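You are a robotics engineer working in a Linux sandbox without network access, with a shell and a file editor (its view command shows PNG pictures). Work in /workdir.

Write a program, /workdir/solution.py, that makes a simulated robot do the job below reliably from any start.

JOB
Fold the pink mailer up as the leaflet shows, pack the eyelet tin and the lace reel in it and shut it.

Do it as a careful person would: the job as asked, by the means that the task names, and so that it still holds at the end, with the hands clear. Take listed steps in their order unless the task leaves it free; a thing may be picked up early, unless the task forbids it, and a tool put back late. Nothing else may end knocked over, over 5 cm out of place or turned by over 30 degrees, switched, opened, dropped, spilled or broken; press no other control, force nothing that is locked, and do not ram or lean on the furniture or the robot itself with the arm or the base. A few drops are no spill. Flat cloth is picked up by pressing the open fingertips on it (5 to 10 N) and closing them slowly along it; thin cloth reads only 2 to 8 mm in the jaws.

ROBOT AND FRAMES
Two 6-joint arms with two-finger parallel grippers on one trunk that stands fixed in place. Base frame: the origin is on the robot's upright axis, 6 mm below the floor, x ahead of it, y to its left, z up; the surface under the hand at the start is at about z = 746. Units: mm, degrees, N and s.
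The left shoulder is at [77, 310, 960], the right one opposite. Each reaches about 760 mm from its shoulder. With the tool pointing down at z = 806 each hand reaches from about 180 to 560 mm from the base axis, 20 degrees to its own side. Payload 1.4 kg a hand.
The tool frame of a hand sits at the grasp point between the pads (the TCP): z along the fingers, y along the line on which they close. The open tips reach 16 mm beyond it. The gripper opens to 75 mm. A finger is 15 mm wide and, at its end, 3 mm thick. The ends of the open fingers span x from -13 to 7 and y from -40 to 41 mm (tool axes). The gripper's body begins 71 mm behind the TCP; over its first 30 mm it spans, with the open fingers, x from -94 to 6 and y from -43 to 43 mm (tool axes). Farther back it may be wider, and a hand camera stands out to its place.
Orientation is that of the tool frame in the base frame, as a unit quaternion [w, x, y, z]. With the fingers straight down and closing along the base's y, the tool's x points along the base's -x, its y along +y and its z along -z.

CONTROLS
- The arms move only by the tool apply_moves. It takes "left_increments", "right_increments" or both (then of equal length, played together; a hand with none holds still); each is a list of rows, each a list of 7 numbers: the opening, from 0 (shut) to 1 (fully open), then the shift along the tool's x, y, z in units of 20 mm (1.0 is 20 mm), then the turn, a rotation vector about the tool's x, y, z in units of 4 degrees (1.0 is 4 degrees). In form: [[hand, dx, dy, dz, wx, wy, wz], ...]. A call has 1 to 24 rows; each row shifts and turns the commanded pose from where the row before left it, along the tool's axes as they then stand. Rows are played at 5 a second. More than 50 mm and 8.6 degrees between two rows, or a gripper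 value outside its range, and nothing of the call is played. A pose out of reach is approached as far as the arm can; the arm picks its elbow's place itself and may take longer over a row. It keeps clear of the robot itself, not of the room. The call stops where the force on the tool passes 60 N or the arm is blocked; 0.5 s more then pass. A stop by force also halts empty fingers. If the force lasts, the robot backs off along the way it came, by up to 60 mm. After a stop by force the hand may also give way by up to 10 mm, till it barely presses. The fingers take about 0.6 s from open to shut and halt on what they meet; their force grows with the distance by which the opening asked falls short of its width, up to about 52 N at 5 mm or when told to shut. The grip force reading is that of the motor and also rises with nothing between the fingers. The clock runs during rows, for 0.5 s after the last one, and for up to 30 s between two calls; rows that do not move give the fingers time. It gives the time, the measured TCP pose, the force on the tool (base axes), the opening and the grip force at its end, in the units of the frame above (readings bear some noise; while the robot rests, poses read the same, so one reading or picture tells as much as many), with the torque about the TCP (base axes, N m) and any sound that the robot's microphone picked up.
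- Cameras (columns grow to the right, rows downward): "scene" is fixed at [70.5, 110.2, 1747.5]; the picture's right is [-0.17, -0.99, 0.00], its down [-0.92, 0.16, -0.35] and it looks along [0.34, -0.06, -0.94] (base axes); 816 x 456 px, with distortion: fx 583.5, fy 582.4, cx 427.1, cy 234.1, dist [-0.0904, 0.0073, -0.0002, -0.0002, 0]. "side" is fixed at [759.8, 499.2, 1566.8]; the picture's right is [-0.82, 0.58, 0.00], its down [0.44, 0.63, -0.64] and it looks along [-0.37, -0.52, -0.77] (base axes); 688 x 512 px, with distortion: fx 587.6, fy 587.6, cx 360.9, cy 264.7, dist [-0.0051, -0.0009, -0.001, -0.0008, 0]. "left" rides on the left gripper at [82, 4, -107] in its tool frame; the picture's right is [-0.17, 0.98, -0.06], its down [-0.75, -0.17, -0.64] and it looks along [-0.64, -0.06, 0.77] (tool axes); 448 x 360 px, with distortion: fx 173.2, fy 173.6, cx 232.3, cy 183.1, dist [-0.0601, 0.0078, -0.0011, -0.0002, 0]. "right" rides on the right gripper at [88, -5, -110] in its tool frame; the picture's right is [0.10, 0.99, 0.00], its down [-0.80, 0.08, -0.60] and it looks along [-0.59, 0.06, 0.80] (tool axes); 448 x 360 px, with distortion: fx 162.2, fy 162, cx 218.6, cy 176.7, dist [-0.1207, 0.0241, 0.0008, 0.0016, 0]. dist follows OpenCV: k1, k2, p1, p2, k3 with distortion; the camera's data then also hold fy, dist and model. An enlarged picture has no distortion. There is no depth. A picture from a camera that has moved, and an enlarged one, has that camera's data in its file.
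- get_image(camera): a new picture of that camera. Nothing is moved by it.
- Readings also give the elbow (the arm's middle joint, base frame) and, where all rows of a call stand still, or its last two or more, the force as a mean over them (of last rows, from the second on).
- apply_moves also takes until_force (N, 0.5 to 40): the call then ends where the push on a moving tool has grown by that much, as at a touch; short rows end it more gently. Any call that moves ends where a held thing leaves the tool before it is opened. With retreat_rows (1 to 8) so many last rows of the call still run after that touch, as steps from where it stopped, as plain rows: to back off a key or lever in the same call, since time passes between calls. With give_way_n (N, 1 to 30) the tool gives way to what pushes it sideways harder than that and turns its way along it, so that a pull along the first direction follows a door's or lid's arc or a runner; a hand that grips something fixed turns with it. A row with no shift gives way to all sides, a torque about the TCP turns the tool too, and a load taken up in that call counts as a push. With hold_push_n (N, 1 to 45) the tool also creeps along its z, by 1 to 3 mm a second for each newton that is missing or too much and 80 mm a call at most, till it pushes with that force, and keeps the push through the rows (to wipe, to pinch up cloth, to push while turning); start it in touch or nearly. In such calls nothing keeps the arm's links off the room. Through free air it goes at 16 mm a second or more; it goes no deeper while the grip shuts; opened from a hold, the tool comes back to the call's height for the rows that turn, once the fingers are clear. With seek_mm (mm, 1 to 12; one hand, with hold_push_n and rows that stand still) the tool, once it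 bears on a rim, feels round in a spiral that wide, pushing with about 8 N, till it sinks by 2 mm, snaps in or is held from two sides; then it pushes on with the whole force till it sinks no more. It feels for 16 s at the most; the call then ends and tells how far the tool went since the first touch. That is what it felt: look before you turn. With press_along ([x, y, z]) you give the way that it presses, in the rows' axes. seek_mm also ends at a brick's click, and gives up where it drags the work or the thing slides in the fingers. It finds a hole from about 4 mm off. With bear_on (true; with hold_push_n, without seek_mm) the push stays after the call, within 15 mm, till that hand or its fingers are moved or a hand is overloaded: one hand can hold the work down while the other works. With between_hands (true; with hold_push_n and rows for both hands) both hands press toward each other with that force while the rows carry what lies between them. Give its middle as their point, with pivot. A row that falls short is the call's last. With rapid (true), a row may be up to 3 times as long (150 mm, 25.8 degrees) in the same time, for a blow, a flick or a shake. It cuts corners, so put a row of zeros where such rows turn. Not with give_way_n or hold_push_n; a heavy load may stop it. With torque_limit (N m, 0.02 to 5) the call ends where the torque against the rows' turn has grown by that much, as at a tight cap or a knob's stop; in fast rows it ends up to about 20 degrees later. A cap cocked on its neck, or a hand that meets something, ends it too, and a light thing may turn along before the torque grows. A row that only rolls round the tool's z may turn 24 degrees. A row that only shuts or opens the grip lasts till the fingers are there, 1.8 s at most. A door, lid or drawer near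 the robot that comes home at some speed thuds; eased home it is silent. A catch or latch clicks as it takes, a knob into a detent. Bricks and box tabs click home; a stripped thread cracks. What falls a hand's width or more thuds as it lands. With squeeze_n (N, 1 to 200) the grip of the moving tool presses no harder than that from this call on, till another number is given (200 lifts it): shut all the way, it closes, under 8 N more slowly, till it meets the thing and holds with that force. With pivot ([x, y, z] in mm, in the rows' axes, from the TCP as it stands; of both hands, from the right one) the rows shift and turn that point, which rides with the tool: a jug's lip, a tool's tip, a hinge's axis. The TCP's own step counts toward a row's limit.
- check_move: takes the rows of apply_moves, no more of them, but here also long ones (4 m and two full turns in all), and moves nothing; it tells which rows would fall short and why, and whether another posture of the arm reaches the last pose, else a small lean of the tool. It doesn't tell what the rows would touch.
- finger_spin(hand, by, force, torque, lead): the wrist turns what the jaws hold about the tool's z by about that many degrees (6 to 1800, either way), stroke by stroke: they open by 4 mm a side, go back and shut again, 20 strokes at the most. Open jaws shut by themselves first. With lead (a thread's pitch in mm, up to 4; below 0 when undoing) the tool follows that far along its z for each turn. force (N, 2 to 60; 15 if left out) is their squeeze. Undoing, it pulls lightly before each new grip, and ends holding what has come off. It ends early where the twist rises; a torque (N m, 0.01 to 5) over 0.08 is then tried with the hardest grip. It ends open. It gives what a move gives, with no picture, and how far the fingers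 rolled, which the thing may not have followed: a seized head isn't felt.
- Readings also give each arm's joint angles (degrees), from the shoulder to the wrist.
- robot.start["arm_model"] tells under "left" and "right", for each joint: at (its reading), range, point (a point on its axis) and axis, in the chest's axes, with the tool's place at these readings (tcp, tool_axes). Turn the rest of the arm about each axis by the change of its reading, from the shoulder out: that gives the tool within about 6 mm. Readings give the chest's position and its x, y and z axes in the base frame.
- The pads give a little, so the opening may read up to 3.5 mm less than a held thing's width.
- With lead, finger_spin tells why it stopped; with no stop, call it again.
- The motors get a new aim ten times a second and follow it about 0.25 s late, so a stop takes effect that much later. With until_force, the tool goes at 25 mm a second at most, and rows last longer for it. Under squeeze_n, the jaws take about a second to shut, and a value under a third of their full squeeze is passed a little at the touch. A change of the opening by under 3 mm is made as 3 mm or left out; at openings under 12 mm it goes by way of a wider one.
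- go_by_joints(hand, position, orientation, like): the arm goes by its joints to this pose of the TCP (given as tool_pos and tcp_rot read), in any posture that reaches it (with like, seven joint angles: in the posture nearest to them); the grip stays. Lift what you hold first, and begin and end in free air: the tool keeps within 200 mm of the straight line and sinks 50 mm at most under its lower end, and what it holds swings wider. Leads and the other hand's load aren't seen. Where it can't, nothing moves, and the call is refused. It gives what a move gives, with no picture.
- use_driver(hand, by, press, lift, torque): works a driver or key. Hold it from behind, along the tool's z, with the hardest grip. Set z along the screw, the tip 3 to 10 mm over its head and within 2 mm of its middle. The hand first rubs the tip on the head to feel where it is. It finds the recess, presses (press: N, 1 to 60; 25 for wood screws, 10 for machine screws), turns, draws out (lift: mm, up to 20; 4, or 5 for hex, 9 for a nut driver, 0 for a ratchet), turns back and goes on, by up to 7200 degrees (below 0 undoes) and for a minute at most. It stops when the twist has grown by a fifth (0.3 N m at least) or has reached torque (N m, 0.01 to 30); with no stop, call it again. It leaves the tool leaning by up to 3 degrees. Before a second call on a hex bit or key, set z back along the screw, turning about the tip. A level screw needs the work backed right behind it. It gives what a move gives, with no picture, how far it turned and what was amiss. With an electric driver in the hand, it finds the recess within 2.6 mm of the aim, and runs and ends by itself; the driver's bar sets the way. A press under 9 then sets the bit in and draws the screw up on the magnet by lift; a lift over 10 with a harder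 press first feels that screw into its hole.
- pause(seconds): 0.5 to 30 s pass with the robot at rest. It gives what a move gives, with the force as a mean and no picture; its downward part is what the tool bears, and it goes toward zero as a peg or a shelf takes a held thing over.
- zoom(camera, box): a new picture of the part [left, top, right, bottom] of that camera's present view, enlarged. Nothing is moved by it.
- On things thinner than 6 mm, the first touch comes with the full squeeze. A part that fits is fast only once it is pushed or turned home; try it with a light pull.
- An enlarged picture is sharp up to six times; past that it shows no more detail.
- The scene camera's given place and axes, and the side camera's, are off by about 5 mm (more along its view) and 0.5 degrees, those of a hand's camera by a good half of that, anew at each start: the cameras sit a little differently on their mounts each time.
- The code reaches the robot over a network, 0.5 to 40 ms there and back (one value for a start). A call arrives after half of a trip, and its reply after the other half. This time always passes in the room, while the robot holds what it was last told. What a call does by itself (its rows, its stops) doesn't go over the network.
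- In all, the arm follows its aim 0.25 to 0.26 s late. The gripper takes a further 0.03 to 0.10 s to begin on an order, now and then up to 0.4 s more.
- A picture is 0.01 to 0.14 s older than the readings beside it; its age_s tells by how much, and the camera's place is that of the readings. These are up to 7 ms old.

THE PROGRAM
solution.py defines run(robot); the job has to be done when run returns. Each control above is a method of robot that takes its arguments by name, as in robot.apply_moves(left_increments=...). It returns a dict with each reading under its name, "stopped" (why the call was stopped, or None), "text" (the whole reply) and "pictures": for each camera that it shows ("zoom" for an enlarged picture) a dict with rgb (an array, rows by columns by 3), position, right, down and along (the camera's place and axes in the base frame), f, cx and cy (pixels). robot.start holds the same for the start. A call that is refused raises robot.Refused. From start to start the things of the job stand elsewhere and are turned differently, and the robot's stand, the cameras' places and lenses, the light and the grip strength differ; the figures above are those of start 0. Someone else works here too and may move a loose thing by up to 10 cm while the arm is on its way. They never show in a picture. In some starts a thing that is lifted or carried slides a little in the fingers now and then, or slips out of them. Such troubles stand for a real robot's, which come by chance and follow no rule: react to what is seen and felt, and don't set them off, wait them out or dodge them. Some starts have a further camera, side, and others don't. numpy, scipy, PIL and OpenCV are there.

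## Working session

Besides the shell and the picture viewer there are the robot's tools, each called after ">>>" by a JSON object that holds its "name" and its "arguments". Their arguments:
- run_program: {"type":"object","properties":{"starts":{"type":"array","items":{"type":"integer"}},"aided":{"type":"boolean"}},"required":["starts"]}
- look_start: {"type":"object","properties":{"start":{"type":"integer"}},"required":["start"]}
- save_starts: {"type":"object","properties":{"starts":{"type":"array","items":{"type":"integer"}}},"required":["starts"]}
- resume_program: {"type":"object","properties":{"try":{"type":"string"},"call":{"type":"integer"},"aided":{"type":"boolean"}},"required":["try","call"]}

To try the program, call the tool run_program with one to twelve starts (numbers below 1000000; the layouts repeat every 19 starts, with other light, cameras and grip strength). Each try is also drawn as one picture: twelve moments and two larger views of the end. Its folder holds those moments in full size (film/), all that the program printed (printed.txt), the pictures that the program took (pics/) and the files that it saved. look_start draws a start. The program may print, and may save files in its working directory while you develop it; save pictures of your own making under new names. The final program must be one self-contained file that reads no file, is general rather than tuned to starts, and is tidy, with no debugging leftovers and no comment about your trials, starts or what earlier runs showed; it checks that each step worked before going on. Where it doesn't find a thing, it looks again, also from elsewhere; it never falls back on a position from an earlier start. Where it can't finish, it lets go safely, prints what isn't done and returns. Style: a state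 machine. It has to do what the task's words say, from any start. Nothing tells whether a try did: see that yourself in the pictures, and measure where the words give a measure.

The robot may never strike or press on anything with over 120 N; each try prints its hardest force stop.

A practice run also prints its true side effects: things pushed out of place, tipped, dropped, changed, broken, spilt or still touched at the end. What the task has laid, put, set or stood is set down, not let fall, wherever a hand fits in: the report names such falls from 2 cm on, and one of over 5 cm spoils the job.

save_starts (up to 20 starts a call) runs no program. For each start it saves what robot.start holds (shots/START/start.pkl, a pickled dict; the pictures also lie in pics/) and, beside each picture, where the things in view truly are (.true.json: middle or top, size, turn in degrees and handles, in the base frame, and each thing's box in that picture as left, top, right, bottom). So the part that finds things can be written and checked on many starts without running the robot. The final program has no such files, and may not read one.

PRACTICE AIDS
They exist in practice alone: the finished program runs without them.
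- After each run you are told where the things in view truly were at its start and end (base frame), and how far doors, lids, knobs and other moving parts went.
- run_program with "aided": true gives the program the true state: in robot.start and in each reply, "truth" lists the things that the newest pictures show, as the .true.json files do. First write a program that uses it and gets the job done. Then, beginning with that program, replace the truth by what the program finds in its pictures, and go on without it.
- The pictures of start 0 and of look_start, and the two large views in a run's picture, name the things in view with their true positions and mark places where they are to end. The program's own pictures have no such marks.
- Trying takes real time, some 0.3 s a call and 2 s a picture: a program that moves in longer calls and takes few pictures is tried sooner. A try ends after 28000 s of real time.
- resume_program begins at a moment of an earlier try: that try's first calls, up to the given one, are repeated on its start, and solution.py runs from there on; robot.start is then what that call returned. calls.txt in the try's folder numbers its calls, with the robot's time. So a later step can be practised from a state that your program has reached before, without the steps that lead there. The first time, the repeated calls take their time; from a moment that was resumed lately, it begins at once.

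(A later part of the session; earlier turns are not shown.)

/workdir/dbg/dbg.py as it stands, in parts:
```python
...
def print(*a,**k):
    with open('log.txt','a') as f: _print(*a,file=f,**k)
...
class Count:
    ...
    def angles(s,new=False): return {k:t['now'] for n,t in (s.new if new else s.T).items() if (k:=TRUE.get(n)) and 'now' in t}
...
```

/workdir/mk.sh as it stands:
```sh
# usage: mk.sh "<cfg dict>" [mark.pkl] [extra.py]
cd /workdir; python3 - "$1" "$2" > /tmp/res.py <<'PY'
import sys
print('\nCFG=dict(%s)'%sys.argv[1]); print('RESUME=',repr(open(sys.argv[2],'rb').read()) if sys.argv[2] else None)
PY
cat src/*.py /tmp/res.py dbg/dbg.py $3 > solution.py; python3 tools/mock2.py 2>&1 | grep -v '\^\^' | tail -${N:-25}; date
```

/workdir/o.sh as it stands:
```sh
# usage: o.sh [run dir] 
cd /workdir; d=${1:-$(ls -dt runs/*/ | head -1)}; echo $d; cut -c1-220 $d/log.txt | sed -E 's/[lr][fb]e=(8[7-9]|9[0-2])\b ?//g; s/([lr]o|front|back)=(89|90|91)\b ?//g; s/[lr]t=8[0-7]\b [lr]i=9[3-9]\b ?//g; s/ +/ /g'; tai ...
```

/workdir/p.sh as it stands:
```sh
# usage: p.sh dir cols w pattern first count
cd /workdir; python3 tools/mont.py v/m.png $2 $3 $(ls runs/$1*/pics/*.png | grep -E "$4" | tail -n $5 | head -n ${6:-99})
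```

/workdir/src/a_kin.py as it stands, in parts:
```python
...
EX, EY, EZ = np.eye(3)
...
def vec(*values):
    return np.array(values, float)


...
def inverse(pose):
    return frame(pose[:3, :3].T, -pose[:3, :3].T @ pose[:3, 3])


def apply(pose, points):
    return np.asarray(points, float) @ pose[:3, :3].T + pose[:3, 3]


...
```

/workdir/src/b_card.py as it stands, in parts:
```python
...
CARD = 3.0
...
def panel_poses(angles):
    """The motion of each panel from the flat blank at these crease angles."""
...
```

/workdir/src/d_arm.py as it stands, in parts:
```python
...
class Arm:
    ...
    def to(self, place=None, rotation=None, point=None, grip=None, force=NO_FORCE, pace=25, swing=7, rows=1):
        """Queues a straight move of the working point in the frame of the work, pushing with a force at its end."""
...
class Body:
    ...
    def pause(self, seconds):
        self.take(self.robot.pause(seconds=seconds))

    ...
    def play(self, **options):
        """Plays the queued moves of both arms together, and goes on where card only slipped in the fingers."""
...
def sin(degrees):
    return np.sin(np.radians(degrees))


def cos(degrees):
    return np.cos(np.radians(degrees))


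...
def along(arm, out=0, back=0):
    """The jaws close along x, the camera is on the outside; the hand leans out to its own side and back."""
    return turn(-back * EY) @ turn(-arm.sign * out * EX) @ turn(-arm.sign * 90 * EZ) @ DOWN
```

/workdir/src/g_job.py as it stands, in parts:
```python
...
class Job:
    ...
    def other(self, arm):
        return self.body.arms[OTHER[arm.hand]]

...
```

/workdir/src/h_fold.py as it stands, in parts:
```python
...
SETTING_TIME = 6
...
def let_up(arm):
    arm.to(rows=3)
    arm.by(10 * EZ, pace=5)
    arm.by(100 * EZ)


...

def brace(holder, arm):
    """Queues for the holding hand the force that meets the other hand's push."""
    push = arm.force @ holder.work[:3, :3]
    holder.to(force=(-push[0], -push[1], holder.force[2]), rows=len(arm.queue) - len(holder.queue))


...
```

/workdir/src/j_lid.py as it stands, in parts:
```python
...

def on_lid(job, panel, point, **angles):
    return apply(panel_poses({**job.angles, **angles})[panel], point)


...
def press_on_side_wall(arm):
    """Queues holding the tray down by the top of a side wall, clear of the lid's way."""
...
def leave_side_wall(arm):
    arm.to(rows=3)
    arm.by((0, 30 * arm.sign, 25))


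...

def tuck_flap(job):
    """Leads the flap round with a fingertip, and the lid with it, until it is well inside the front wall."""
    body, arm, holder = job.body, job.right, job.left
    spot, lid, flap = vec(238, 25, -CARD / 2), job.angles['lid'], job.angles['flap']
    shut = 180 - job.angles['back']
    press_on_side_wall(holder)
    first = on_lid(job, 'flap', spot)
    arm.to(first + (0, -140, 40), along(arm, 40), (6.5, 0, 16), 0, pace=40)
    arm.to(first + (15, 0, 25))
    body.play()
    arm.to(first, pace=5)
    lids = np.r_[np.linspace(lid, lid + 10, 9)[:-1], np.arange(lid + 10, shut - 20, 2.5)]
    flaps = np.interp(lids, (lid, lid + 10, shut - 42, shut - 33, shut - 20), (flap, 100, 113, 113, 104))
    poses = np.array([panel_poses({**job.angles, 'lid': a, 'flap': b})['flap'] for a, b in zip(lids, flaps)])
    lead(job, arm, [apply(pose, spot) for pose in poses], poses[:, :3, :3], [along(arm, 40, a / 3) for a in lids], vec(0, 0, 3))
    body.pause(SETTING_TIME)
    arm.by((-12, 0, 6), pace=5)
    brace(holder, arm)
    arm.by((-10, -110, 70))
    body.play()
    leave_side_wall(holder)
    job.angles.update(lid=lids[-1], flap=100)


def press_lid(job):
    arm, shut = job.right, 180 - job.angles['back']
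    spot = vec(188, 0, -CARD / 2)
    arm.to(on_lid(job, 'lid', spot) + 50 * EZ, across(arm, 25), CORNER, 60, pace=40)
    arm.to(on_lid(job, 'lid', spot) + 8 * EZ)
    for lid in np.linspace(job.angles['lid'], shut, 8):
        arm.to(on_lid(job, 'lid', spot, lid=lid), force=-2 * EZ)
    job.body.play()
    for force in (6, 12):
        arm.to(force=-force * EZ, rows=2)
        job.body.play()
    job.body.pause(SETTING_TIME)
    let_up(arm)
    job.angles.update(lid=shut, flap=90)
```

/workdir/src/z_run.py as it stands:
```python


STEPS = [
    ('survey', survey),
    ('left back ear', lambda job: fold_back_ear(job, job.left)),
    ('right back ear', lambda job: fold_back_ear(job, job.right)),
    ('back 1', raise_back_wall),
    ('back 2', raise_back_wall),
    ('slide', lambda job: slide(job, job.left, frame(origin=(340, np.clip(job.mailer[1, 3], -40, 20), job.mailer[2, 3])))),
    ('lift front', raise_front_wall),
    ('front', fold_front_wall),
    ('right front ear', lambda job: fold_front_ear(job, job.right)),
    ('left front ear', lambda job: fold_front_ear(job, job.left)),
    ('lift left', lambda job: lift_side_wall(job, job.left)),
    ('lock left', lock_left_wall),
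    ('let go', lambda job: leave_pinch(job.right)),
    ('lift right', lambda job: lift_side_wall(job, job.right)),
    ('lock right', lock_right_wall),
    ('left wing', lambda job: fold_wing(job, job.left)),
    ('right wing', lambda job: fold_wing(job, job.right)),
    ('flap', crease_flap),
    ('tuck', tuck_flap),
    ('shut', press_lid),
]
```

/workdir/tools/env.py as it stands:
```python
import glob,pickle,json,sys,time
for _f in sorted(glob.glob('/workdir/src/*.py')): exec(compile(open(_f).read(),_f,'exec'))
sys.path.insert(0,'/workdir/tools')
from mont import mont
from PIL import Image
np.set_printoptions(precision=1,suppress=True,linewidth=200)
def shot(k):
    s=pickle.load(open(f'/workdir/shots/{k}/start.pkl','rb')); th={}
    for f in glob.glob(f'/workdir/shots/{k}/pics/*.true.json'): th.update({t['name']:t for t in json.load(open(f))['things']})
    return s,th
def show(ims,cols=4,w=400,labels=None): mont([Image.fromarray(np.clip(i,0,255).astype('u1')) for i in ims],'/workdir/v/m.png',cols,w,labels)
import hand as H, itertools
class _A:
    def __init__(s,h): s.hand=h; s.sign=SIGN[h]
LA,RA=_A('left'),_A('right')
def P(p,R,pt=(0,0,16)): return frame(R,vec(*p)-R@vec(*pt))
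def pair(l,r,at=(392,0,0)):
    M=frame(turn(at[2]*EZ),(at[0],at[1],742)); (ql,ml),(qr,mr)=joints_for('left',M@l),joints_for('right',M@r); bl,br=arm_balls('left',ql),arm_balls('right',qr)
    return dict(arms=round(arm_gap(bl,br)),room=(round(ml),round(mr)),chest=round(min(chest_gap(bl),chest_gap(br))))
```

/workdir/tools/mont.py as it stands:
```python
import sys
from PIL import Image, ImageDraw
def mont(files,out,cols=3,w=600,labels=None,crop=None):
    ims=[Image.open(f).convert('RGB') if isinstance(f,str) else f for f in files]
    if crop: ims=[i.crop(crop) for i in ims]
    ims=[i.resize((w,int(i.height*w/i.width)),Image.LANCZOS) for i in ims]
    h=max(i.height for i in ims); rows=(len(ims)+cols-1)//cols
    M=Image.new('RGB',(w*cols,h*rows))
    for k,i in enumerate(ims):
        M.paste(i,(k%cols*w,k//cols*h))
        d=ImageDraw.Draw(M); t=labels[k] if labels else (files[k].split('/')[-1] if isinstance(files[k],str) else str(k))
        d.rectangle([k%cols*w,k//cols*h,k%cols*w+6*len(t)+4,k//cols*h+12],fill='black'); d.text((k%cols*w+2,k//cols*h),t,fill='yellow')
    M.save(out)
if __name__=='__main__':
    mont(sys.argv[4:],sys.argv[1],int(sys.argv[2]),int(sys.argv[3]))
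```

```bash
cd /workdir && sh o.sh runs/062_start0/ && ls runs/062_start0/pics | tail -40 && sh p.sh 062 4 380 zoom 16
```

```text
runs/062_start0/
MARK 294 left wing t=488
take_lid r 51,-44,148 off 1,-1,0 F 0.0,0.0,0.0 w60 | == 296 [0. 0. 0.] 0 lt=86 
pinch r 51,-44,148 off 0,-1,-5 F 0.0,0.0,0.0 w3 | == 298 [-0. 1. 0.] 0 lt=86 
sweep_fl l 69,95,104 off 3,1,0 F 0.0,0.0,0.0 w57 | r 50,-44,148 off -0,-1,-5 F 0.0,0.0,-3.0 w2 | == 300 [0. 0. 0.] 0 
lead l 43,100,104 off 1,-1,0 F -1.9,-0.5,0.0 w57 | r 50,-44,148 off 2,-2,-5 F 1.9,0.5,-3.0 w2 | == 302 [-1. -0. 0.] 1 lw=12 
lead l 32,97,104 off 5,1,1 F -1.5,-1.3,0.0 w57 | r 50,-44,148 off 0,-2,-5 F 1.5,1.3,-3.0 w2 | == 304 [-1. -1. 0.] 1 lw=21 
lead l 25,91,104 off 8,5,1 F -1.3,-2.0,0.0 w57 | r 50,-44,148 off -0,-1,-5 F 1.3,2.0,-3.0 w2 | == 306 [-1. -1. 0.] 1 lw=28 
lead l 22,88,104 off 4,2,1 F -1.5,-2.6,0.0 w57 | r 50,-44,148 off -0,-1,-5 F 1.5,2.6,-3.0 w2 | == 308 [-2. -1. 0.] 1 lw=47 
lead l 17,79,104 off 3,-0,1 F -1.0,-3.2,0.0 w57 | r 50,-44,148 off -0,-1,-5 F 1.0,3.2,-3.0 w2 | == 310 [-2. -1. 0.] 1 lw=75 
lead l 15,65,104 off 1,-3,2 F 0.2,-3.4,0.0 w57 | r 50,-44,148 off -1,-0,-5 F -0.2,3.4,-3.0 w2 | == 312 [-2. -0. 0.] 1 lw=110 
lead l 23,46,104 off 4,-3,4 F 1.7,-2.7,0.0 w57 | r 50,-44,148 off -2,-0,-5 F -1.7,2.7,-3.0 w2 | == 314 [-3. -0. 0.] 0 lw=149 
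lead l 31,39,104 off 6,-1,3 F 1.9,-2.1,0.0 w57 | r 50,-44,148 off -2,-1,-5 F -1.9,2.1,-3.0 w2 | == 316 [-3. 1. 0.] 0 lw=170 
sweep_fl l 48,30,104 off -1,4,-2 F 0.0,0.0,0.0 w7 | r 50,-44,148 off 1,-2,-5 F 0.0,0.0,-3.0 w3 | == 318 [1. 0. 0.] 0 lw=172 
fold_win l 15,230,130 off 2,-0,1 F 0.0,0.0,0.0 w57 | == 322 [2. 0. 0.] 0 lw=102 lt=86 
 == look 327 [2. 0. 0.] 0 lw=102 
MARK 327 right wing t=533
 == look 346 [ 4. -3. 0.] 0 lw=102 rw=102 
MARK 346 flap t=577
 == look 357 [ 1. -2. 0.] 1 lw=102 rw=102 
MARK 357 tuck t=610
tuck_fla l -10,76,63 off 1,3,-4 F 0.0,-1.0,-14.0 w56 | r 40,25,204 off -0,-1,-0 F 0.0,0.0,0.0 w0 | == 359 [0. 0. 0.] 0 flap=49 lw=102 rw=102 
lead l -10,76,63 off 2,3,-4 F 0.9,0.0,-14.0 w57 | r 12,25,168 off -4,-4,-7 F -0.9,0.0,-2.9 w0 | == 361 [ 0. -1. 0.] 0 lid=11 flap=63 lw=102 rw=102 
lead l -10,76,63 off 0,4,-4 F -1.1,-0.5,-14.0 w56 | r 1,25,145 off 8,-4,7 F 1.1,0.5,-2.2 w0 | == 363 [ 0. -1. 0.] 0 lid=9 flap=87 lw=102 rw=102 
lead l -10,76,63 off 1,3,-4 F -0.7,-1.1,-14.0 w57 | r -2,25,142 off 8,-3,7 F 0.7,1.1,-2.6 w0 | == 365 [ 0. -1. 0.] 0 lid=12 flap=90 lw=102 rw=102 
lead l -10,76,63 off 1,3,-3 F -0.4,-1.5,-14.0 w56 | r -6,25,140 off 4,-3,5 F 0.4,1.5,-3.1 w0 | == 367 [ 0. -1. 0.] 0 lid=16 flap=94 lw=102 rw=102 
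lead l -10,76,63 off 1,3,-4 F -0.6,-2.0,-14.0 w56 | r -12,25,134 off -0,1,2 F 0.6,2.0,-3.4 w0 | == 369 [ 1. -1. 0.] 0 lid=16 flap=102 lw=102 rw=102 
lead l -10,76,63 off 0,3,-4 F -1.3,-2.1,-14.0 w56 | r -20,25,124 off -2,2,-6 F 1.3,2.1,-3.4 w0 | == 371 [ 1. -1. 0.] 0 lid=4 flap=86 lw=102 rw=102 
lead l -10,76,63 off -0,3,-4 F -2.1,-2.2,-14.0 w56 | r -28,25,110 off 9,2,-2 F 2.1,2.2,-2.5 w0 | == 373 [ 0. -1. 0.] 0 lid=4 flap=56 lw=102 rw=102 
lead l -10,76,63 off 0,3,-4 F -1.9,-2.3,-14.0 w56 | r -33,25,99 off 9,5,2 F 1.9,2.3,-2.1 w0 | == 375 [ 0. -1. 0.] 0 lid=5 flap=62 lw=102 rw=102 
lead l -10,76,63 off 0,3,-4 F -1.5,-2.1,-14.0 w56 | r -35,25,91 off 6,5,2 F 1.5,2.1,-2.1 w0 | == 377 [ 0. -1. 0.] 0 lid=7 flap=68 lw=102 rw=102 
lead l -10,76,63 off 0,3,-4 F -1.2,-2.0,-14.0 w56 | r -37,25,84 off 6,5,2 F 1.2,2.0,-2.1 w0 | == 379 [ 0. -1. 0.] 0 lid=8 flap=72 lw=102 rw=102 
lead l -10,76,63 off 0,3,-4 F -0.9,-1.9,-14.0 w56 | r -40,25,76 off 4,4,2 F 0.9,1.9,-2.2 w0 | == 381 [ 0. -1. 0.] 0 lid=10 flap=76 lw=102 rw=102 
lead l -10,76,63 off 1,2,-4 F -0.7,-1.7,-14.0 w56 | r -43,25,69 off 3,4,1 F 0.7,1.7,-2.3 w0 | == 383 [ 0. -1. 0.] 0 lid=12 flap=81 lw=102 rw=102 
lead l -10,76,63 off 1,2,-4 F -0.6,-1.6,-14.0 w56 | r -44,25,65 off -1,1,-3 F 0.6,1.6,-2.4 w0 | == 385 [ 0. -1. 0.] 0 lid=4 flap=56 lw=102 rw=102 
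tuck_fla l -10,76,63 off 1,3,-4 F 0.0,0.0,-14.0 w57 | r -66,-85,141 off 3,3,-0 F 0.0,0.0,0.0 w0 | == 388 [ 0. -1. 0.] 0 lid=4 flap=55 lw=102 rw=102 
 == look 393 [ 0. -3. 0.] 0 lw=102 rw=102 
MARK 393 shut t=644
press_li r -30,0,62 off 9,0,19 F 0.0,0.0,-2.0 w60 | == 395 [-91. 1. 1.] 0 1 lid=11 flap=55 lw=102 rw=102 
press_li r -30,0,62 off 6,1,17 F 0.0,0.0,-6.0 w60 | == 397 [-91. 0. 4.] 0 5 lid=18 flap=55 lw=102 rw=102 
press_li r -30,0,62 off -27,-24,-35 F 0.0,0.0,-12.0 w60 | == 399 [-117. -10. 0.] 3 lid=18 lw=102 rw=102 
 == look 405 [-105. 1. 0.] 1 lw=102 lt=86 rw=102 rt=80
MARK 405 end t=661
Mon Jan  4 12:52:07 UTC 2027
432_zoom.json
432_zoom.png
434_zoom.json
434_zoom.png
436_zoom.json
436_zoom.png
438_zoom.json
438_zoom.png
440_zoom.json
440_zoom.png
442_zoom.json
442_zoom.png
444_zoom.json
444_zoom.png
446_zoom.json
446_zoom.png
450_zoom.json
450_zoom.png
452_zoom.json
452_zoom.png
453_zoom.json
453_zoom.png
454_left.json
454_left.png
455_right.json
455_right.png
457_zoom.json
457_zoom.png
459_zoom.json
459_zoom.png
461_zoom.json
461_zoom.png
464_zoom.json
464_zoom.png
465_zoom.json
465_zoom.png
466_left.json
466_left.png
467_right.json
467_right.png
```

View /workdir/v/m.png

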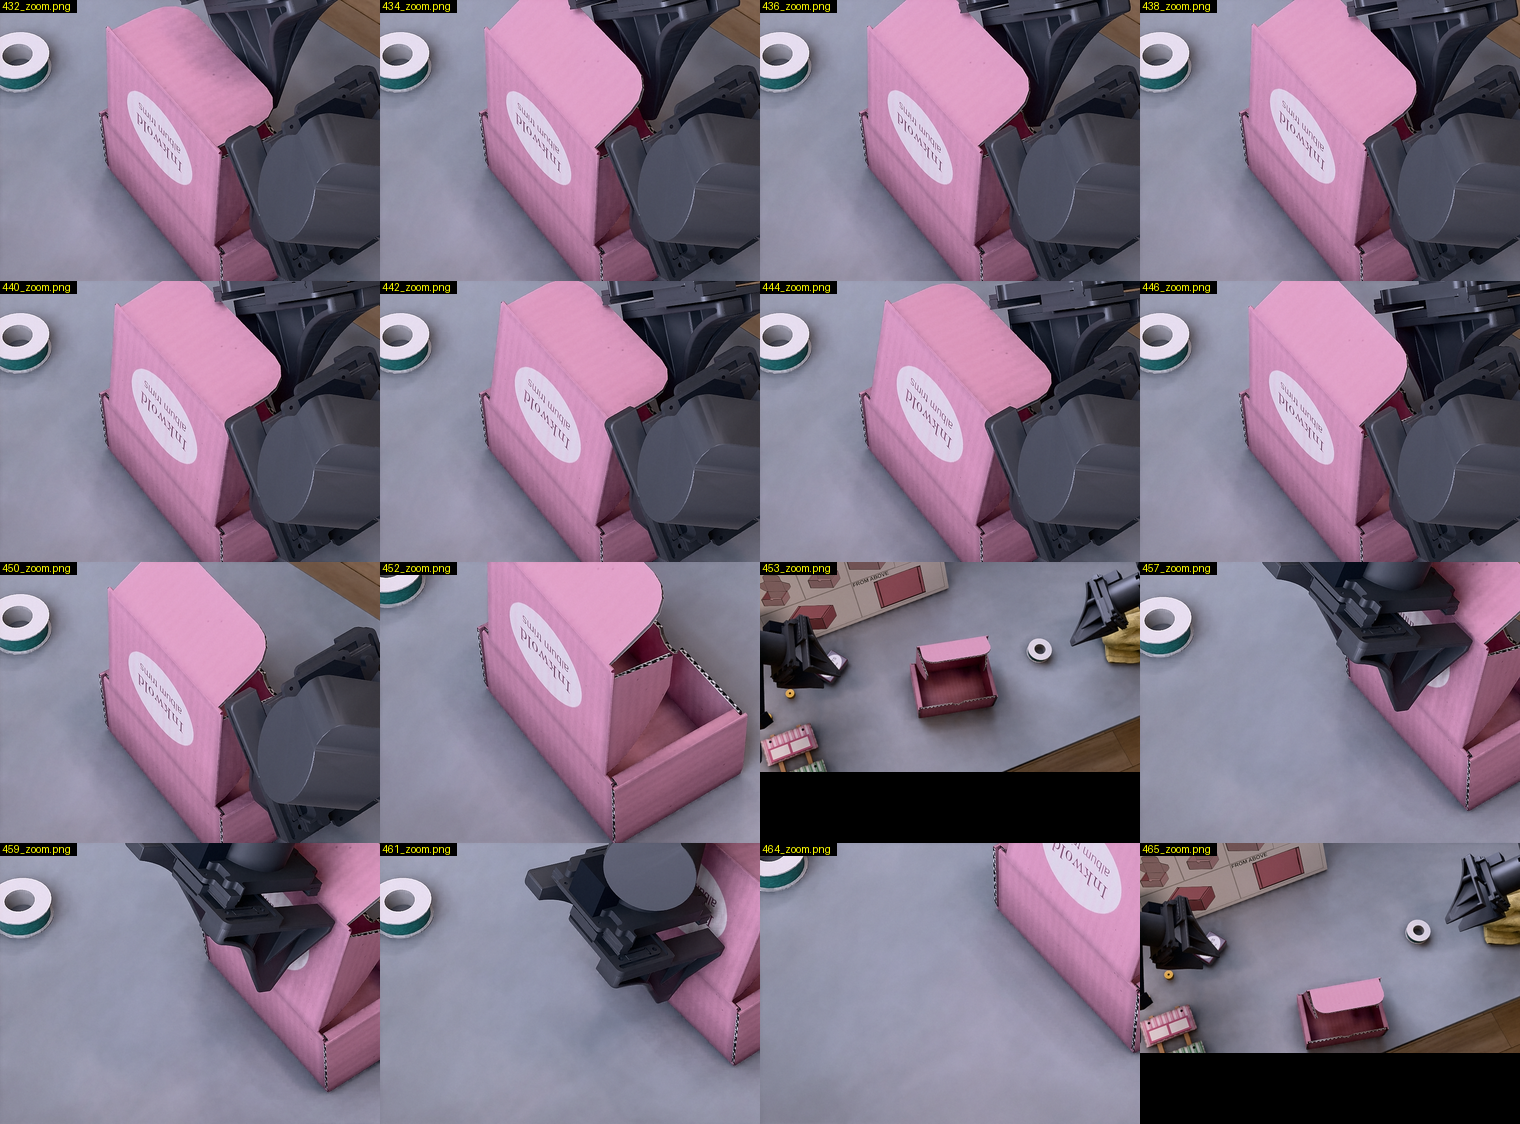

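```bash
cd /workdir && python3 - <<'E'
s=open('src/j_lid.py').read()
a=s.index('def tuck_flap'); b=s.index('def press_lid')
new='''def straddle(job, arm, lid, flap, inward, onward):
    """Queues one fingertip on the flap and the other behind the lid, pushing toward the lid's hinge and round it."""
    poses = panel_poses({'back': 90, 'lid': lid, 'flap': flap})
    lean = np.interp(lid, (10, 70), (-8, 20))
    tip, normal = apply(poses['flap'], (230, 0, -CARD / 2)), poses['lid'][:3, 2]
    span = (apply(poses['lid'], (200, 0, -CARD / 2)) - tip) @ normal / (vec(cos(lean), 0, sin(lean)) @ normal)
    grip = span + np.interp(flap, (85, 108), (18, 0))
    arm.to(tip, along(arm, 35, lean), (6.5, -arm.sign * grip / 2, 16), grip,
           force=poses['lid'][:3, :3] @ vec(-inward, 0, onward), pace=8)
    brace(job.other(arm), arm)


def tuck_flap(job):
    """Takes the corner of lid and flap between the open fingers, leads the flap in behind the front wall and shuts the lid."""
    body, arm, holder = job.body, job.right, job.left
    lid, flap = job.angles['lid'] + job.angles['back'] - 90, job.angles['flap']
    press_on_side_wall(holder)
    first = on_lid(job, 'flap', (230, 0, -CARD / 2))
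    arm.to(first + (0, 140 * arm.sign, 40), along(arm, 35, -8), (6.5, -20 * arm.sign, 16), 40, pace=40)
    arm.to(first + (8, 0, 20))
    body.play(squeeze_n=200)
    for share in np.linspace(0, 1, 9):
        straddle(job, arm, lid + 12 * share, flap + share * (110 - flap), 8 * share, 0)
    body.play()
    for angle in np.arange(lid + 15, 60, 3):
        straddle(job, arm, angle, 110, 8, 2)
        if angle % 12 < 3:
            body.play()
    body.play()
    for angle in (63, 66, 69):
        straddle(job, arm, angle, 110, 8, 2)
        body.play()
    rear = (6.5, arm.sign * arm.grip / 2, 16)
    spot = apply(inverse(job.mailer @ panel_poses({'back': 90, 'lid': 69})['lid']) @ arm.goal, rear)
    for angle, grip in ((70, 50), (73, 60), (78, 66), (84, 66), (90, 66)):
        arm.to(on_lid(job, 'lid', spot, back=90, lid=angle), along(arm, 35, 20), (6.5, arm.sign * grip / 2, 16), grip,
               force=-(angle - 60) / 4 * EZ, rows=2)
        brace(holder, arm)
        body.play()
    body.pause(SETTING_TIME)
    let_up(arm)
    brace(holder, arm)
    body.play()
    leave_side_wall(holder)
    job.angles.update(lid=88, flap=92)


'''
open('src/j_lid.py','w').write(s[:a]+new+s[b:])
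E
python3 -c "
exec(open('tools/env.py').read())
print(along(RA,35,0)[:,1], along(LA,35,0)[:,1])"
N=25 sh mk.sh "trace=['tuck','shut'],cams=('side','own'),zoom=(120,(10,0,70)),last='shut'" runs/062_start0/mark_357.pkl
```

```text
[-1.  0.  0.] [ 1.  0. -0.]
tuck
  warn [('tuck_flap', 1185)] {'r room': 3}
  warn [('tuck_flap', 1188)] {'r flap': -1}
shut
end
mock time 48
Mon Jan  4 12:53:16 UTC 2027
```

>>> {"name": "resume_program", "arguments": {"try": "062_start0", "call": 357, "aided": true}}

```text
start 0: the program ran to its end; ended at 665 s after 66 calls; force stops 0; side effects: none; picture: runs/063_start0/film.png
truly, at the start (base frame, mm): pink mailer middle [334.0, -16.0, 748.0], turned -101.0 degrees; eyelet tin middle [511.0, 215.0, 754.0], turned -42.0 degrees; pink mailer inside top [338.0, -17.0, 749.0], turned -101.0 degrees; lace reel middle [435.0, -224.0, 755.0], turned 5.0 degrees; spacer strip middle [227.0, 436.0, 759.0], turned 12.0 degrees; board rest middle [239.0, 494.0, 752.0], turned -6.0 degrees; spacer strip middle [240.0, 534.0, 759.0], turned -12.0 degrees; spacer strip middle [237.0, 389.0, 759.0], turned 12.0 degrees; pink mailer right inner wall middle [301.0, -189.0, 748.0], turned to -0.0 degrees (shut 90.0, open 0.0); pink mailer right wall top middle [307.0, -157.0, 748.0], turned to -0.0 degrees (shut 90.0, open 0.0); spacer strip middle [178.0, 485.0, 755.0], turned -26.0 degrees; pink mailer right back ear middle [393.0, -126.0, 748.0], turned to 0.0 degrees (shut 90.0, open 0.0); pink mailer right outer wall middle [314.0, -124.0, 748.0], turned to -0.0 degrees (shut 90.0, open 0.0); book back board middle [359.0, 513.0, 769.0], turned -78.0 degrees; spacer strip middle [197.0, 577.0, 756.0], turned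 12.0 degrees; pink mailer right lid wing middle [472.0, -134.0, 748.0], turned to 0.0 degrees (shut 90.0, open 0.0)
truly, at the end (base frame, mm): pink mailer middle [426.0, -32.0, 748.0], turned -89.0 degrees; eyelet tin middle [511.0, 215.0, 754.0], turned -42.0 degrees; lace reel middle [472.0, -232.0, 755.0], turned -6.0 degrees; thumb nut middle [466.0, 308.0, 752.0], turned 102.0 degrees; pink mailer left wall top middle [424.0, 43.0, 809.0], turned to 85.5 degrees (shut 90.0, open 0.0); book page middle [356.0, 318.0, 760.0], turned -78.0 degrees; pink mailer right wall top middle [427.0, -107.0, 809.0], turned to 80.2 degrees (shut 90.0, open 0.0); pink mailer left outer wall middle [424.0, 47.0, 779.0], turned to 89.6 degrees (shut 90.0, open 0.0); pink mailer right outer wall middle [427.0, -110.0, 779.0], turned to 89.6 degrees (shut 90.0, open 0.0); thumb nut middle [421.0, 359.0, 752.0], turned 143.0 degrees; pink mailer left inner wall middle [424.0, 39.0, 780.0], turned to 93.8 degrees (shut 90.0, open 0.0); pink mailer right inner wall middle [427.0, -103.0, 780.0], turned to 99.0 degrees (shut 90.0, open 0.0); pink mailer left front ear middle [396.0, 42.0, 777.0], turned to 89.7 degrees (shut 90.0, open 0.0); board rest middle [316.0, 310.0, 751.0], turned -78.0 degrees; pink mailer left lid wing middle [426.0, 30.0, 785.0], turned to 102.0 degrees (shut 90.0, open 0.0); pink mailer right lid wing middle [429.0, -94.0, 785.0], turned to 101.7 degrees (shut 90.0, open 0.0)
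truly, parts that move: pink mailer right inner wall turns from 90 (shut) to 0 (open) degrees: -0 at the start, -0 to 99.1 on the way, 99 at the end; pink mailer right wall top turns from 90 (shut) to 0 (open) degrees: -0 at the start, -0 to 80.2 on the way, 80.2 at the end; pink mailer right back ear turns from 90 (shut) to 0 (open) degrees: 0 at the start, 0 to 0 on the way, 0 at the end; pink mailer right outer wall turns from 90 (shut) to 0 (open) degrees: -0 at the start, -0 to 89.6 on the way, 89.6 at the end; pink mailer right lid wing turns from 90 (shut) to 0 (open) degrees: 0 at the start, 0 to 172 on the way, 101.7 at the end; pink mailer left lid wing turns from 90 (shut) to 0 (open) degrees: 0.1 at the start, 0.1 to 172 on the way, 102 at the end; pink mailer left wall top turns from 90 (shut) to 0 (open) degrees: 85.5 at the start, 85.5 to 85.5 on the way, 85.5 at the end; pink mailer left outer wall turns from 90 (shut) to 0 (open) degrees: 89.6 at the start, 89.6 to 90.4 on the way, 89.6 at the end
```

```bash
cd /workdir && sh o.sh && sh p.sh 063 5 300 zoom 25 20
```

```text
runs/063_start0/
MARK 357 tuck t=610
tuck_fla l -10,76,63 off 2,4,-3 F 0.0,-1.0,-14.0 w57 | r 39,-0,194 off 1,-0,0 F 0.0,0.0,0.0 w40 | == 360 [0. 0. 0.] 0 flap=49 lw=102 rw=102 
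tuck_fla l -10,76,63 off 0,4,-4 F -1.7,0.0,-14.0 w56 | r 7,-0,142 off 2,-3,-5 F 1.7,-0.0,-7.8 w27 | == 363 [ 0. -1. 0.] 0 lid=14 flap=115 lw=102 rw=102 
tuck_fla l -10,76,63 off 1,4,-4 F -1.5,0.0,-14.0 w56 | r -9,0,132 off 3,-4,-4 F 1.5,-0.0,-8.1 w27 | == 366 [ 0. -1. 0.] 0 lid=22 flap=115 lw=102 rw=102 
tuck_fla l -10,76,63 off -1,4,-5 F -3.1,0.0,-14.0 w57 | r -22,0,118 off 4,-5,-6 F 3.1,-0.0,-7.6 w29 | == 369 [ 3. -2. 0.] 1 lid=38 flap=115 lw=102 rw=102 
tuck_fla l -10,76,63 off -6,1,-6 F -4.7,0.0,-14.0 w57 | r -33,0,102 off 14,-10,-6 F 4.7,-0.0,-6.8 w32 | == 372 [18. -6. 0.] 8 lid=53 flap=103 lw=102 rw=102 
tuck_fla l -10,76,63 off -12,0,-5 F -5.7,0.0,-14.0 w56 | r -38,-0,89 off 20,-11,1 F 5.7,-0.0,-6.0 w33 | == 375 [20. -6. 0.] 8 lid=56 flap=108 lw=102 rw=102 
tuck_fla l -10,76,63 off -16,-1,-5 F -6.2,0.0,-14.0 w56 | r -41,-0,80 off 24,-12,3 F 6.2,-0.0,-5.4 w36 | == 378 [22. -6. 0.] 9 lid=58 flap=108 lw=102 rw=102 
tuck_fla l -10,76,63 off -20,-2,-4 F -6.5,0.0,-14.0 w56 | r -41,0,76 off 26,-13,4 F 6.5,-0.0,-5.1 w36 | == 381 [24. -7. 0.] 10 lid=61 flap=108 lw=102 rw=102 
tuck_fla l -10,76,63 off -23,-3,-4 F -6.8,0.0,-14.0 w56 | r -42,0,71 off 32,-13,7 F 6.8,-0.0,-4.7 w37 | == 384 [30. -6. 0.] 11 lid=61 flap=109 lw=102 rw=102 
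tuck_fla l -10,76,63 off 7,0,-7 F 0.0,0.0,-14.0 w57 | r -6,-0,83 off 12,-8,1 F 0.0,0.0,-2.5 w50 | == 387 [18. -7. 0.] 3 lid=69 flap=104 lw=102 rw=102 
tuck_fla l -10,76,62 off -13,21,-43 F 0.0,0.0,-14.0 w57 | r -7,-0,80 off -0,-9,-7 F 0.0,0.0,-3.2 w60 | == 390 [14. -8. 0.] 2 lid=80 flap=98 lw=102 rw=102 
tuck_fla l -10,76,63 off -23,30,-51 F 0.0,0.0,-14.0 w57 | r -9,-0,75 off -10,-12,-16 F 0.0,0.0,-4.5 w66 | == 393 [ 3. -11. 0.] 2 lid=91 flap=88 lw=102 rw=102 
tuck_fla l -10,76,63 off -23,30,-51 F 0.0,0.0,-14.0 w57 | r -10,-0,69 off -8,-11,-11 F 0.0,0.0,-6.0 w66 | == 396 [ 4. -9. 0.] 2 lid=92 flap=88 lw=102 rw=102 
tuck_fla l -10,76,63 off -23,30,-51 F 0.0,0.0,-14.0 w57 | r -10,-0,62 off -4,-8,-6 F 0.0,0.0,-7.5 w66 | == 399 [ 9. -6. 0.] 1 lid=92 flap=88 lw=102 rw=102 
tuck_fla l -10,76,63 off -23,30,-51 F 0.0,0.0,-14.0 w57 | r -10,0,172 off 2,-2,-3 F 0.0,0.0,0.0 w66 | == 403 [10. -5. 0.] 1 lid=92 flap=88 lw=102 rw=102 rt=80
 == look 408 [10. -7. 0.] 1 rw=102 
MARK 408 shut t=648
press_li r -30,0,62 off -1,-1,-3 F 0.0,0.0,-2.0 w60 | == 411 [0. 1. 0.] 0 lid=92 flap=88 lw=102 rw=102 
press_li r -30,0,62 off -4,-0,-4 F 0.0,0.0,-6.0 w60 | == 414 [-1. 0. 0.] 0 lid=92 flap=88 lw=102 rw=102 
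press_li r -30,0,62 off -6,-0,-5 F 0.0,0.0,-12.0 w60 | == 417 [-2. 0. 0.] 0 lid=92 flap=88 lw=102 rw=102 
 == look 423 [-1. 0. 0.] 0 lw=102 
MARK 423 end t=665
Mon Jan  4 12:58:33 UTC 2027
```

View /workdir/v/m.png

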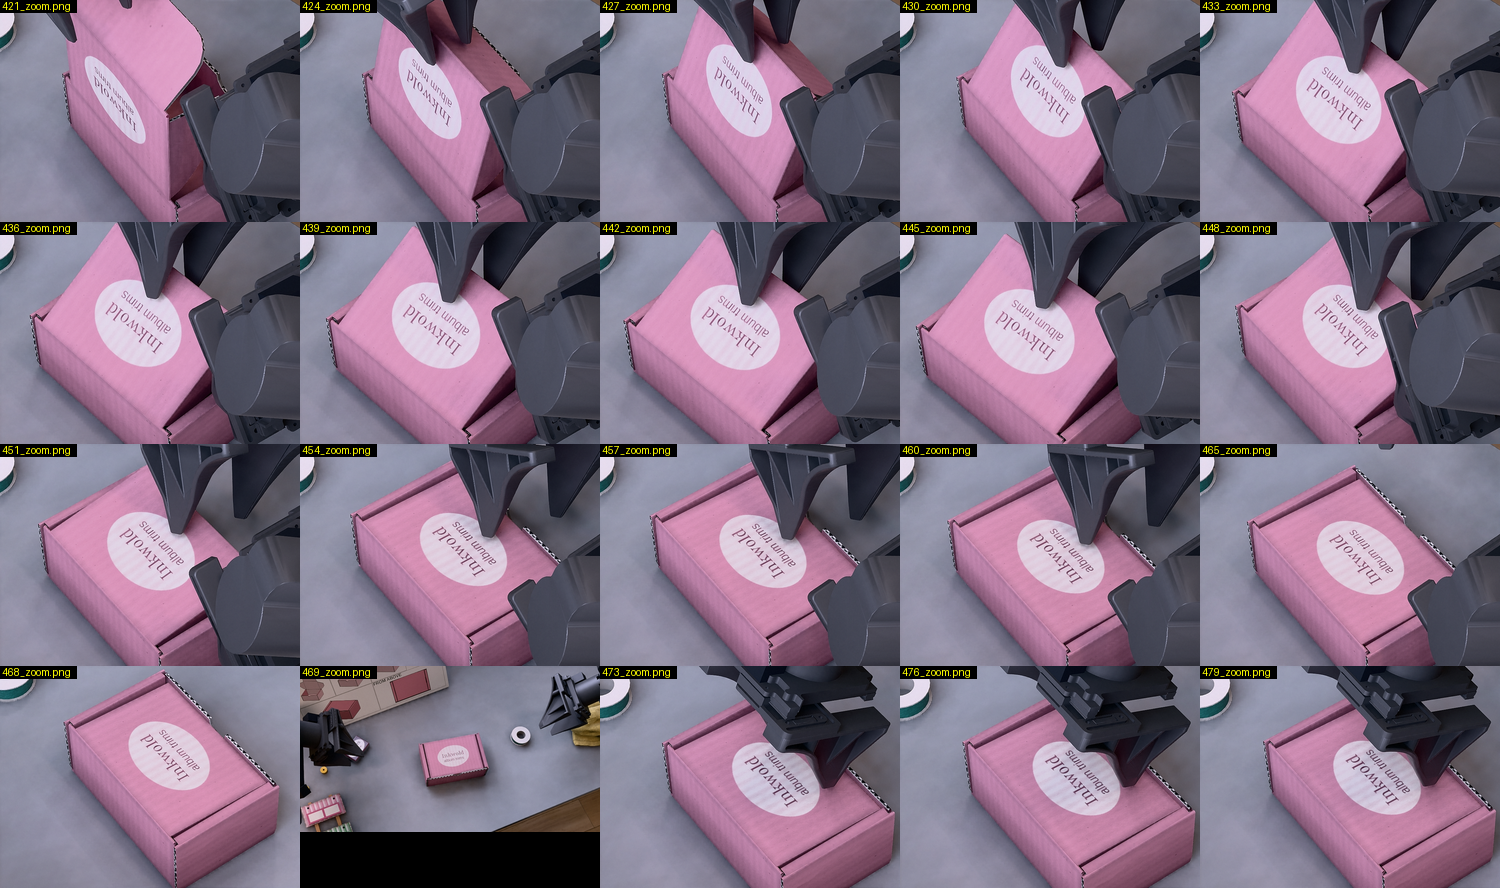

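```bash
cd /workdir
python3 - <<'E'
s=open('src/j_lid.py').read()
a=s.index('def straddle')
new='''def straddle(job, arm, lid, flap, inward, onward):
    """Queues one fingertip on the flap and the other behind the lid, pushing toward the lid's hinge and round it."""
    poses = panel_poses({'back': 90, 'lid': lid, 'flap': flap})
    lean = np.interp(lid, (10, 70), (-8, 20))
    tip, normal = apply(poses['flap'], ON_FLAP), poses['lid'][:3, 2]
    span = (apply(poses['lid'], ON_FLAP) - tip) @ normal / (vec(cos(lean), 0, sin(lean)) @ normal)
    grip = span + np.interp(flap, (85, 108), (18, 0))
    arm.to(tip, along(arm, 35, lean), (6.5, -arm.sign * grip / 2, 16), grip,
           force=poses['lid'][:3, :3] @ vec(-inward, 0, onward), pace=8)
    brace(job.other(arm), arm, 0.5)


def tuck_flap(job):
    """Takes the corner of lid and flap between the fingers, leads the flap in behind the front wall, shuts the lid."""
    body, arm, holder = job.body, job.right, job.left
    lid, flap = job.angles['lid'] + job.angles['back'] - 90, job.angles['flap']
    press_on_side_wall(holder)
    first = on_lid(job, 'flap', ON_FLAP)
    arm.to(first + (0, 150 * arm.sign, 40), along(arm, 35, -8), (6.5, -20 * arm.sign, 16), 40, pace=40)
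    arm.to(first + (8, 0, 20))
    body.play(squeeze_n=200)
    for share in np.linspace(0, 1, 9):
        straddle(job, arm, lid + 12 * share, flap + share * (110 - flap), 8 * share, 0)
    body.play()
    body.pause(3)
    for angle in np.arange(lid + 15, 71, 3):
        straddle(job, arm, angle, 113, np.interp(angle, (20, 45, 60), (8, 5, 4)), 2.3)
        if angle % 12 < 3:
            body.play()
    body.play()
    rear = (6.5, arm.sign * arm.grip / 2, 16)
    spot = apply(inverse(job.mailer @ panel_poses({'back': 90, 'lid': angle})['lid']) @ arm.goal, rear)
    for angle, grip in ((70, 50), (73, 60), (78, 66), (84, 66), (90, 66)):
        arm.to(on_lid(job, 'lid', spot, back=90, lid=angle), along(arm, 35, 20), (6.5, arm.sign * grip / 2, 16), grip,
               force=-(angle - 58) / 4 * EZ, rows=2)
    leave_side_wall(holder)
    body.play()
    body.pause(SETTING_TIME)
    let_up(arm)
    job.angles.update(lid=91, flap=89)
'''
s=s[:a]+new
s=s.replace("def on_lid(","ON_FLAP = vec(230, 12, -CARD / 2)\n\n\ndef on_lid(",1)
open('src/j_lid.py','w').write(s)
s=open('src/h_fold.py').read()
s=s.replace("def brace(holder, arm):","def brace(holder, arm, share=1):").replace("push = arm.force @ holder.work[:3, :3]","push = share * arm.force @ holder.work[:3, :3]")
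open('src/h_fold.py','w').write(s)
s=open('src/z_run.py').read()
s=s.replace("    ('shut', press_lid),\n","")
open('src/z_run.py','w').write(s)
E
N=25 sh mk.sh "trace=['tuck'],cams=('side','own'),zoom=(120,(10,0,70)),last='tuck'" runs/062_start0/mark_357.pkl
```

```text
tuck
  warn [('tuck_flap', 1188)] {'r room': 2}
  warn [('tuck_flap', 1191)] {'r flap': -1}
end
mock time 32
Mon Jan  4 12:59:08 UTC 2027
```

>>> {"name": "resume_program", "arguments": {"try": "062_start0", "call": 357, "aided": true}}

```text
start 0: the program ran to its end; ended at 646 s after 32 calls; force stops 0; side effects: none; picture: runs/064_start0/film.png
truly, at the start (base frame, mm): pink mailer middle [334.0, -16.0, 748.0], turned -101.0 degrees; eyelet tin middle [511.0, 215.0, 754.0], turned -42.0 degrees; pink mailer inside top [338.0, -17.0, 749.0], turned -101.0 degrees; lace reel middle [435.0, -224.0, 755.0], turned 5.0 degrees; spacer strip middle [227.0, 436.0, 759.0], turned 12.0 degrees; board rest middle [239.0, 494.0, 752.0], turned -6.0 degrees; spacer strip middle [240.0, 534.0, 759.0], turned -12.0 degrees; spacer strip middle [237.0, 389.0, 759.0], turned 12.0 degrees; pink mailer right inner wall middle [301.0, -189.0, 748.0], turned to -0.0 degrees (shut 90.0, open 0.0); pink mailer right wall top middle [307.0, -157.0, 748.0], turned to -0.0 degrees (shut 90.0, open 0.0); spacer strip middle [178.0, 485.0, 755.0], turned -26.0 degrees; pink mailer right back ear middle [393.0, -126.0, 748.0], turned to 0.0 degrees (shut 90.0, open 0.0); pink mailer right outer wall middle [314.0, -124.0, 748.0], turned to -0.0 degrees (shut 90.0, open 0.0); book back board middle [359.0, 513.0, 769.0], turned -78.0 degrees; spacer strip middle [197.0, 577.0, 756.0],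 turned 12.0 degrees; pink mailer right lid wing middle [472.0, -134.0, 748.0], turned to 0.0 degrees (shut 90.0, open 0.0)
truly, at the end (base frame, mm): pink mailer middle [399.0, -26.0, 748.0], turned -89.0 degrees; eyelet tin middle [511.0, 215.0, 754.0], turned -42.0 degrees; lace reel middle [472.0, -232.0, 755.0], turned -6.0 degrees; thumb nut middle [466.0, 308.0, 752.0], turned 102.0 degrees; book page middle [356.0, 318.0, 760.0], turned -78.0 degrees; pink mailer right wall top middle [400.0, -102.0, 809.0], turned to 80.2 degrees (shut 90.0, open 0.0); pink mailer left wall top middle [399.0, 49.0, 809.0], turned to 85.5 degrees (shut 90.0, open 0.0); pink mailer right outer wall middle [400.0, -105.0, 779.0], turned to 89.6 degrees (shut 90.0, open 0.0); thumb nut middle [421.0, 359.0, 752.0], turned 143.0 degrees; pink mailer left outer wall middle [398.0, 52.0, 779.0], turned to 89.6 degrees (shut 90.0, open 0.0); pink mailer right inner wall middle [400.0, -98.0, 780.0], turned to 99.0 degrees (shut 90.0, open 0.0); board rest middle [316.0, 310.0, 751.0], turned -78.0 degrees; pink mailer left inner wall middle [399.0, 45.0, 780.0], turned to 93.8 degrees (shut 90.0, open 0.0); pink mailer right lid wing middle [401.0, -89.0, 785.0], turned to 101.7 degrees (shut 90.0, open 0.0); pink mailer left lid wing middle [400.0, 36.0, 785.0], turned to 102.1 degrees (shut 90.0, open 0.0); pink mailer left front ear middle [370.0, 48.0, 777.0], turned to 89.8 degrees (shut 90.0, open 0.0)
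truly, parts that move: pink mailer right inner wall turns from 90 (shut) to 0 (open) degrees: -0 at the start, -0 to 99 on the way, 99 at the end; pink mailer right wall top turns from 90 (shut) to 0 (open) degrees: -0 at the start, -0 to 80.2 on the way, 80.2 at the end; pink mailer right back ear turns from 90 (shut) to 0 (open) degrees: 0 at the start, 0 to 0 on the way, 0 at the end; pink mailer right outer wall turns from 90 (shut) to 0 (open) degrees: -0 at the start, -0 to 89.6 on the way, 89.6 at the end; pink mailer right lid wing turns from 90 (shut) to 0 (open) degrees: 0 at the start, 0 to 101.9 on the way, 101.7 at the end; pink mailer left lid wing turns from 90 (shut) to 0 (open) degrees: 102.3 at the start, 102.1 to 102.3 on the way, 102.1 at the end; pink mailer left wall top turns from 90 (shut) to 0 (open) degrees: 85.5 at the start, 85.5 to 85.5 on the way, 85.5 at the end; pink mailer left outer wall turns from 90 (shut) to 0 (open) degrees: 89.6 at the start, 89.6 to 90.4 on the way, 89.6 at the end
```

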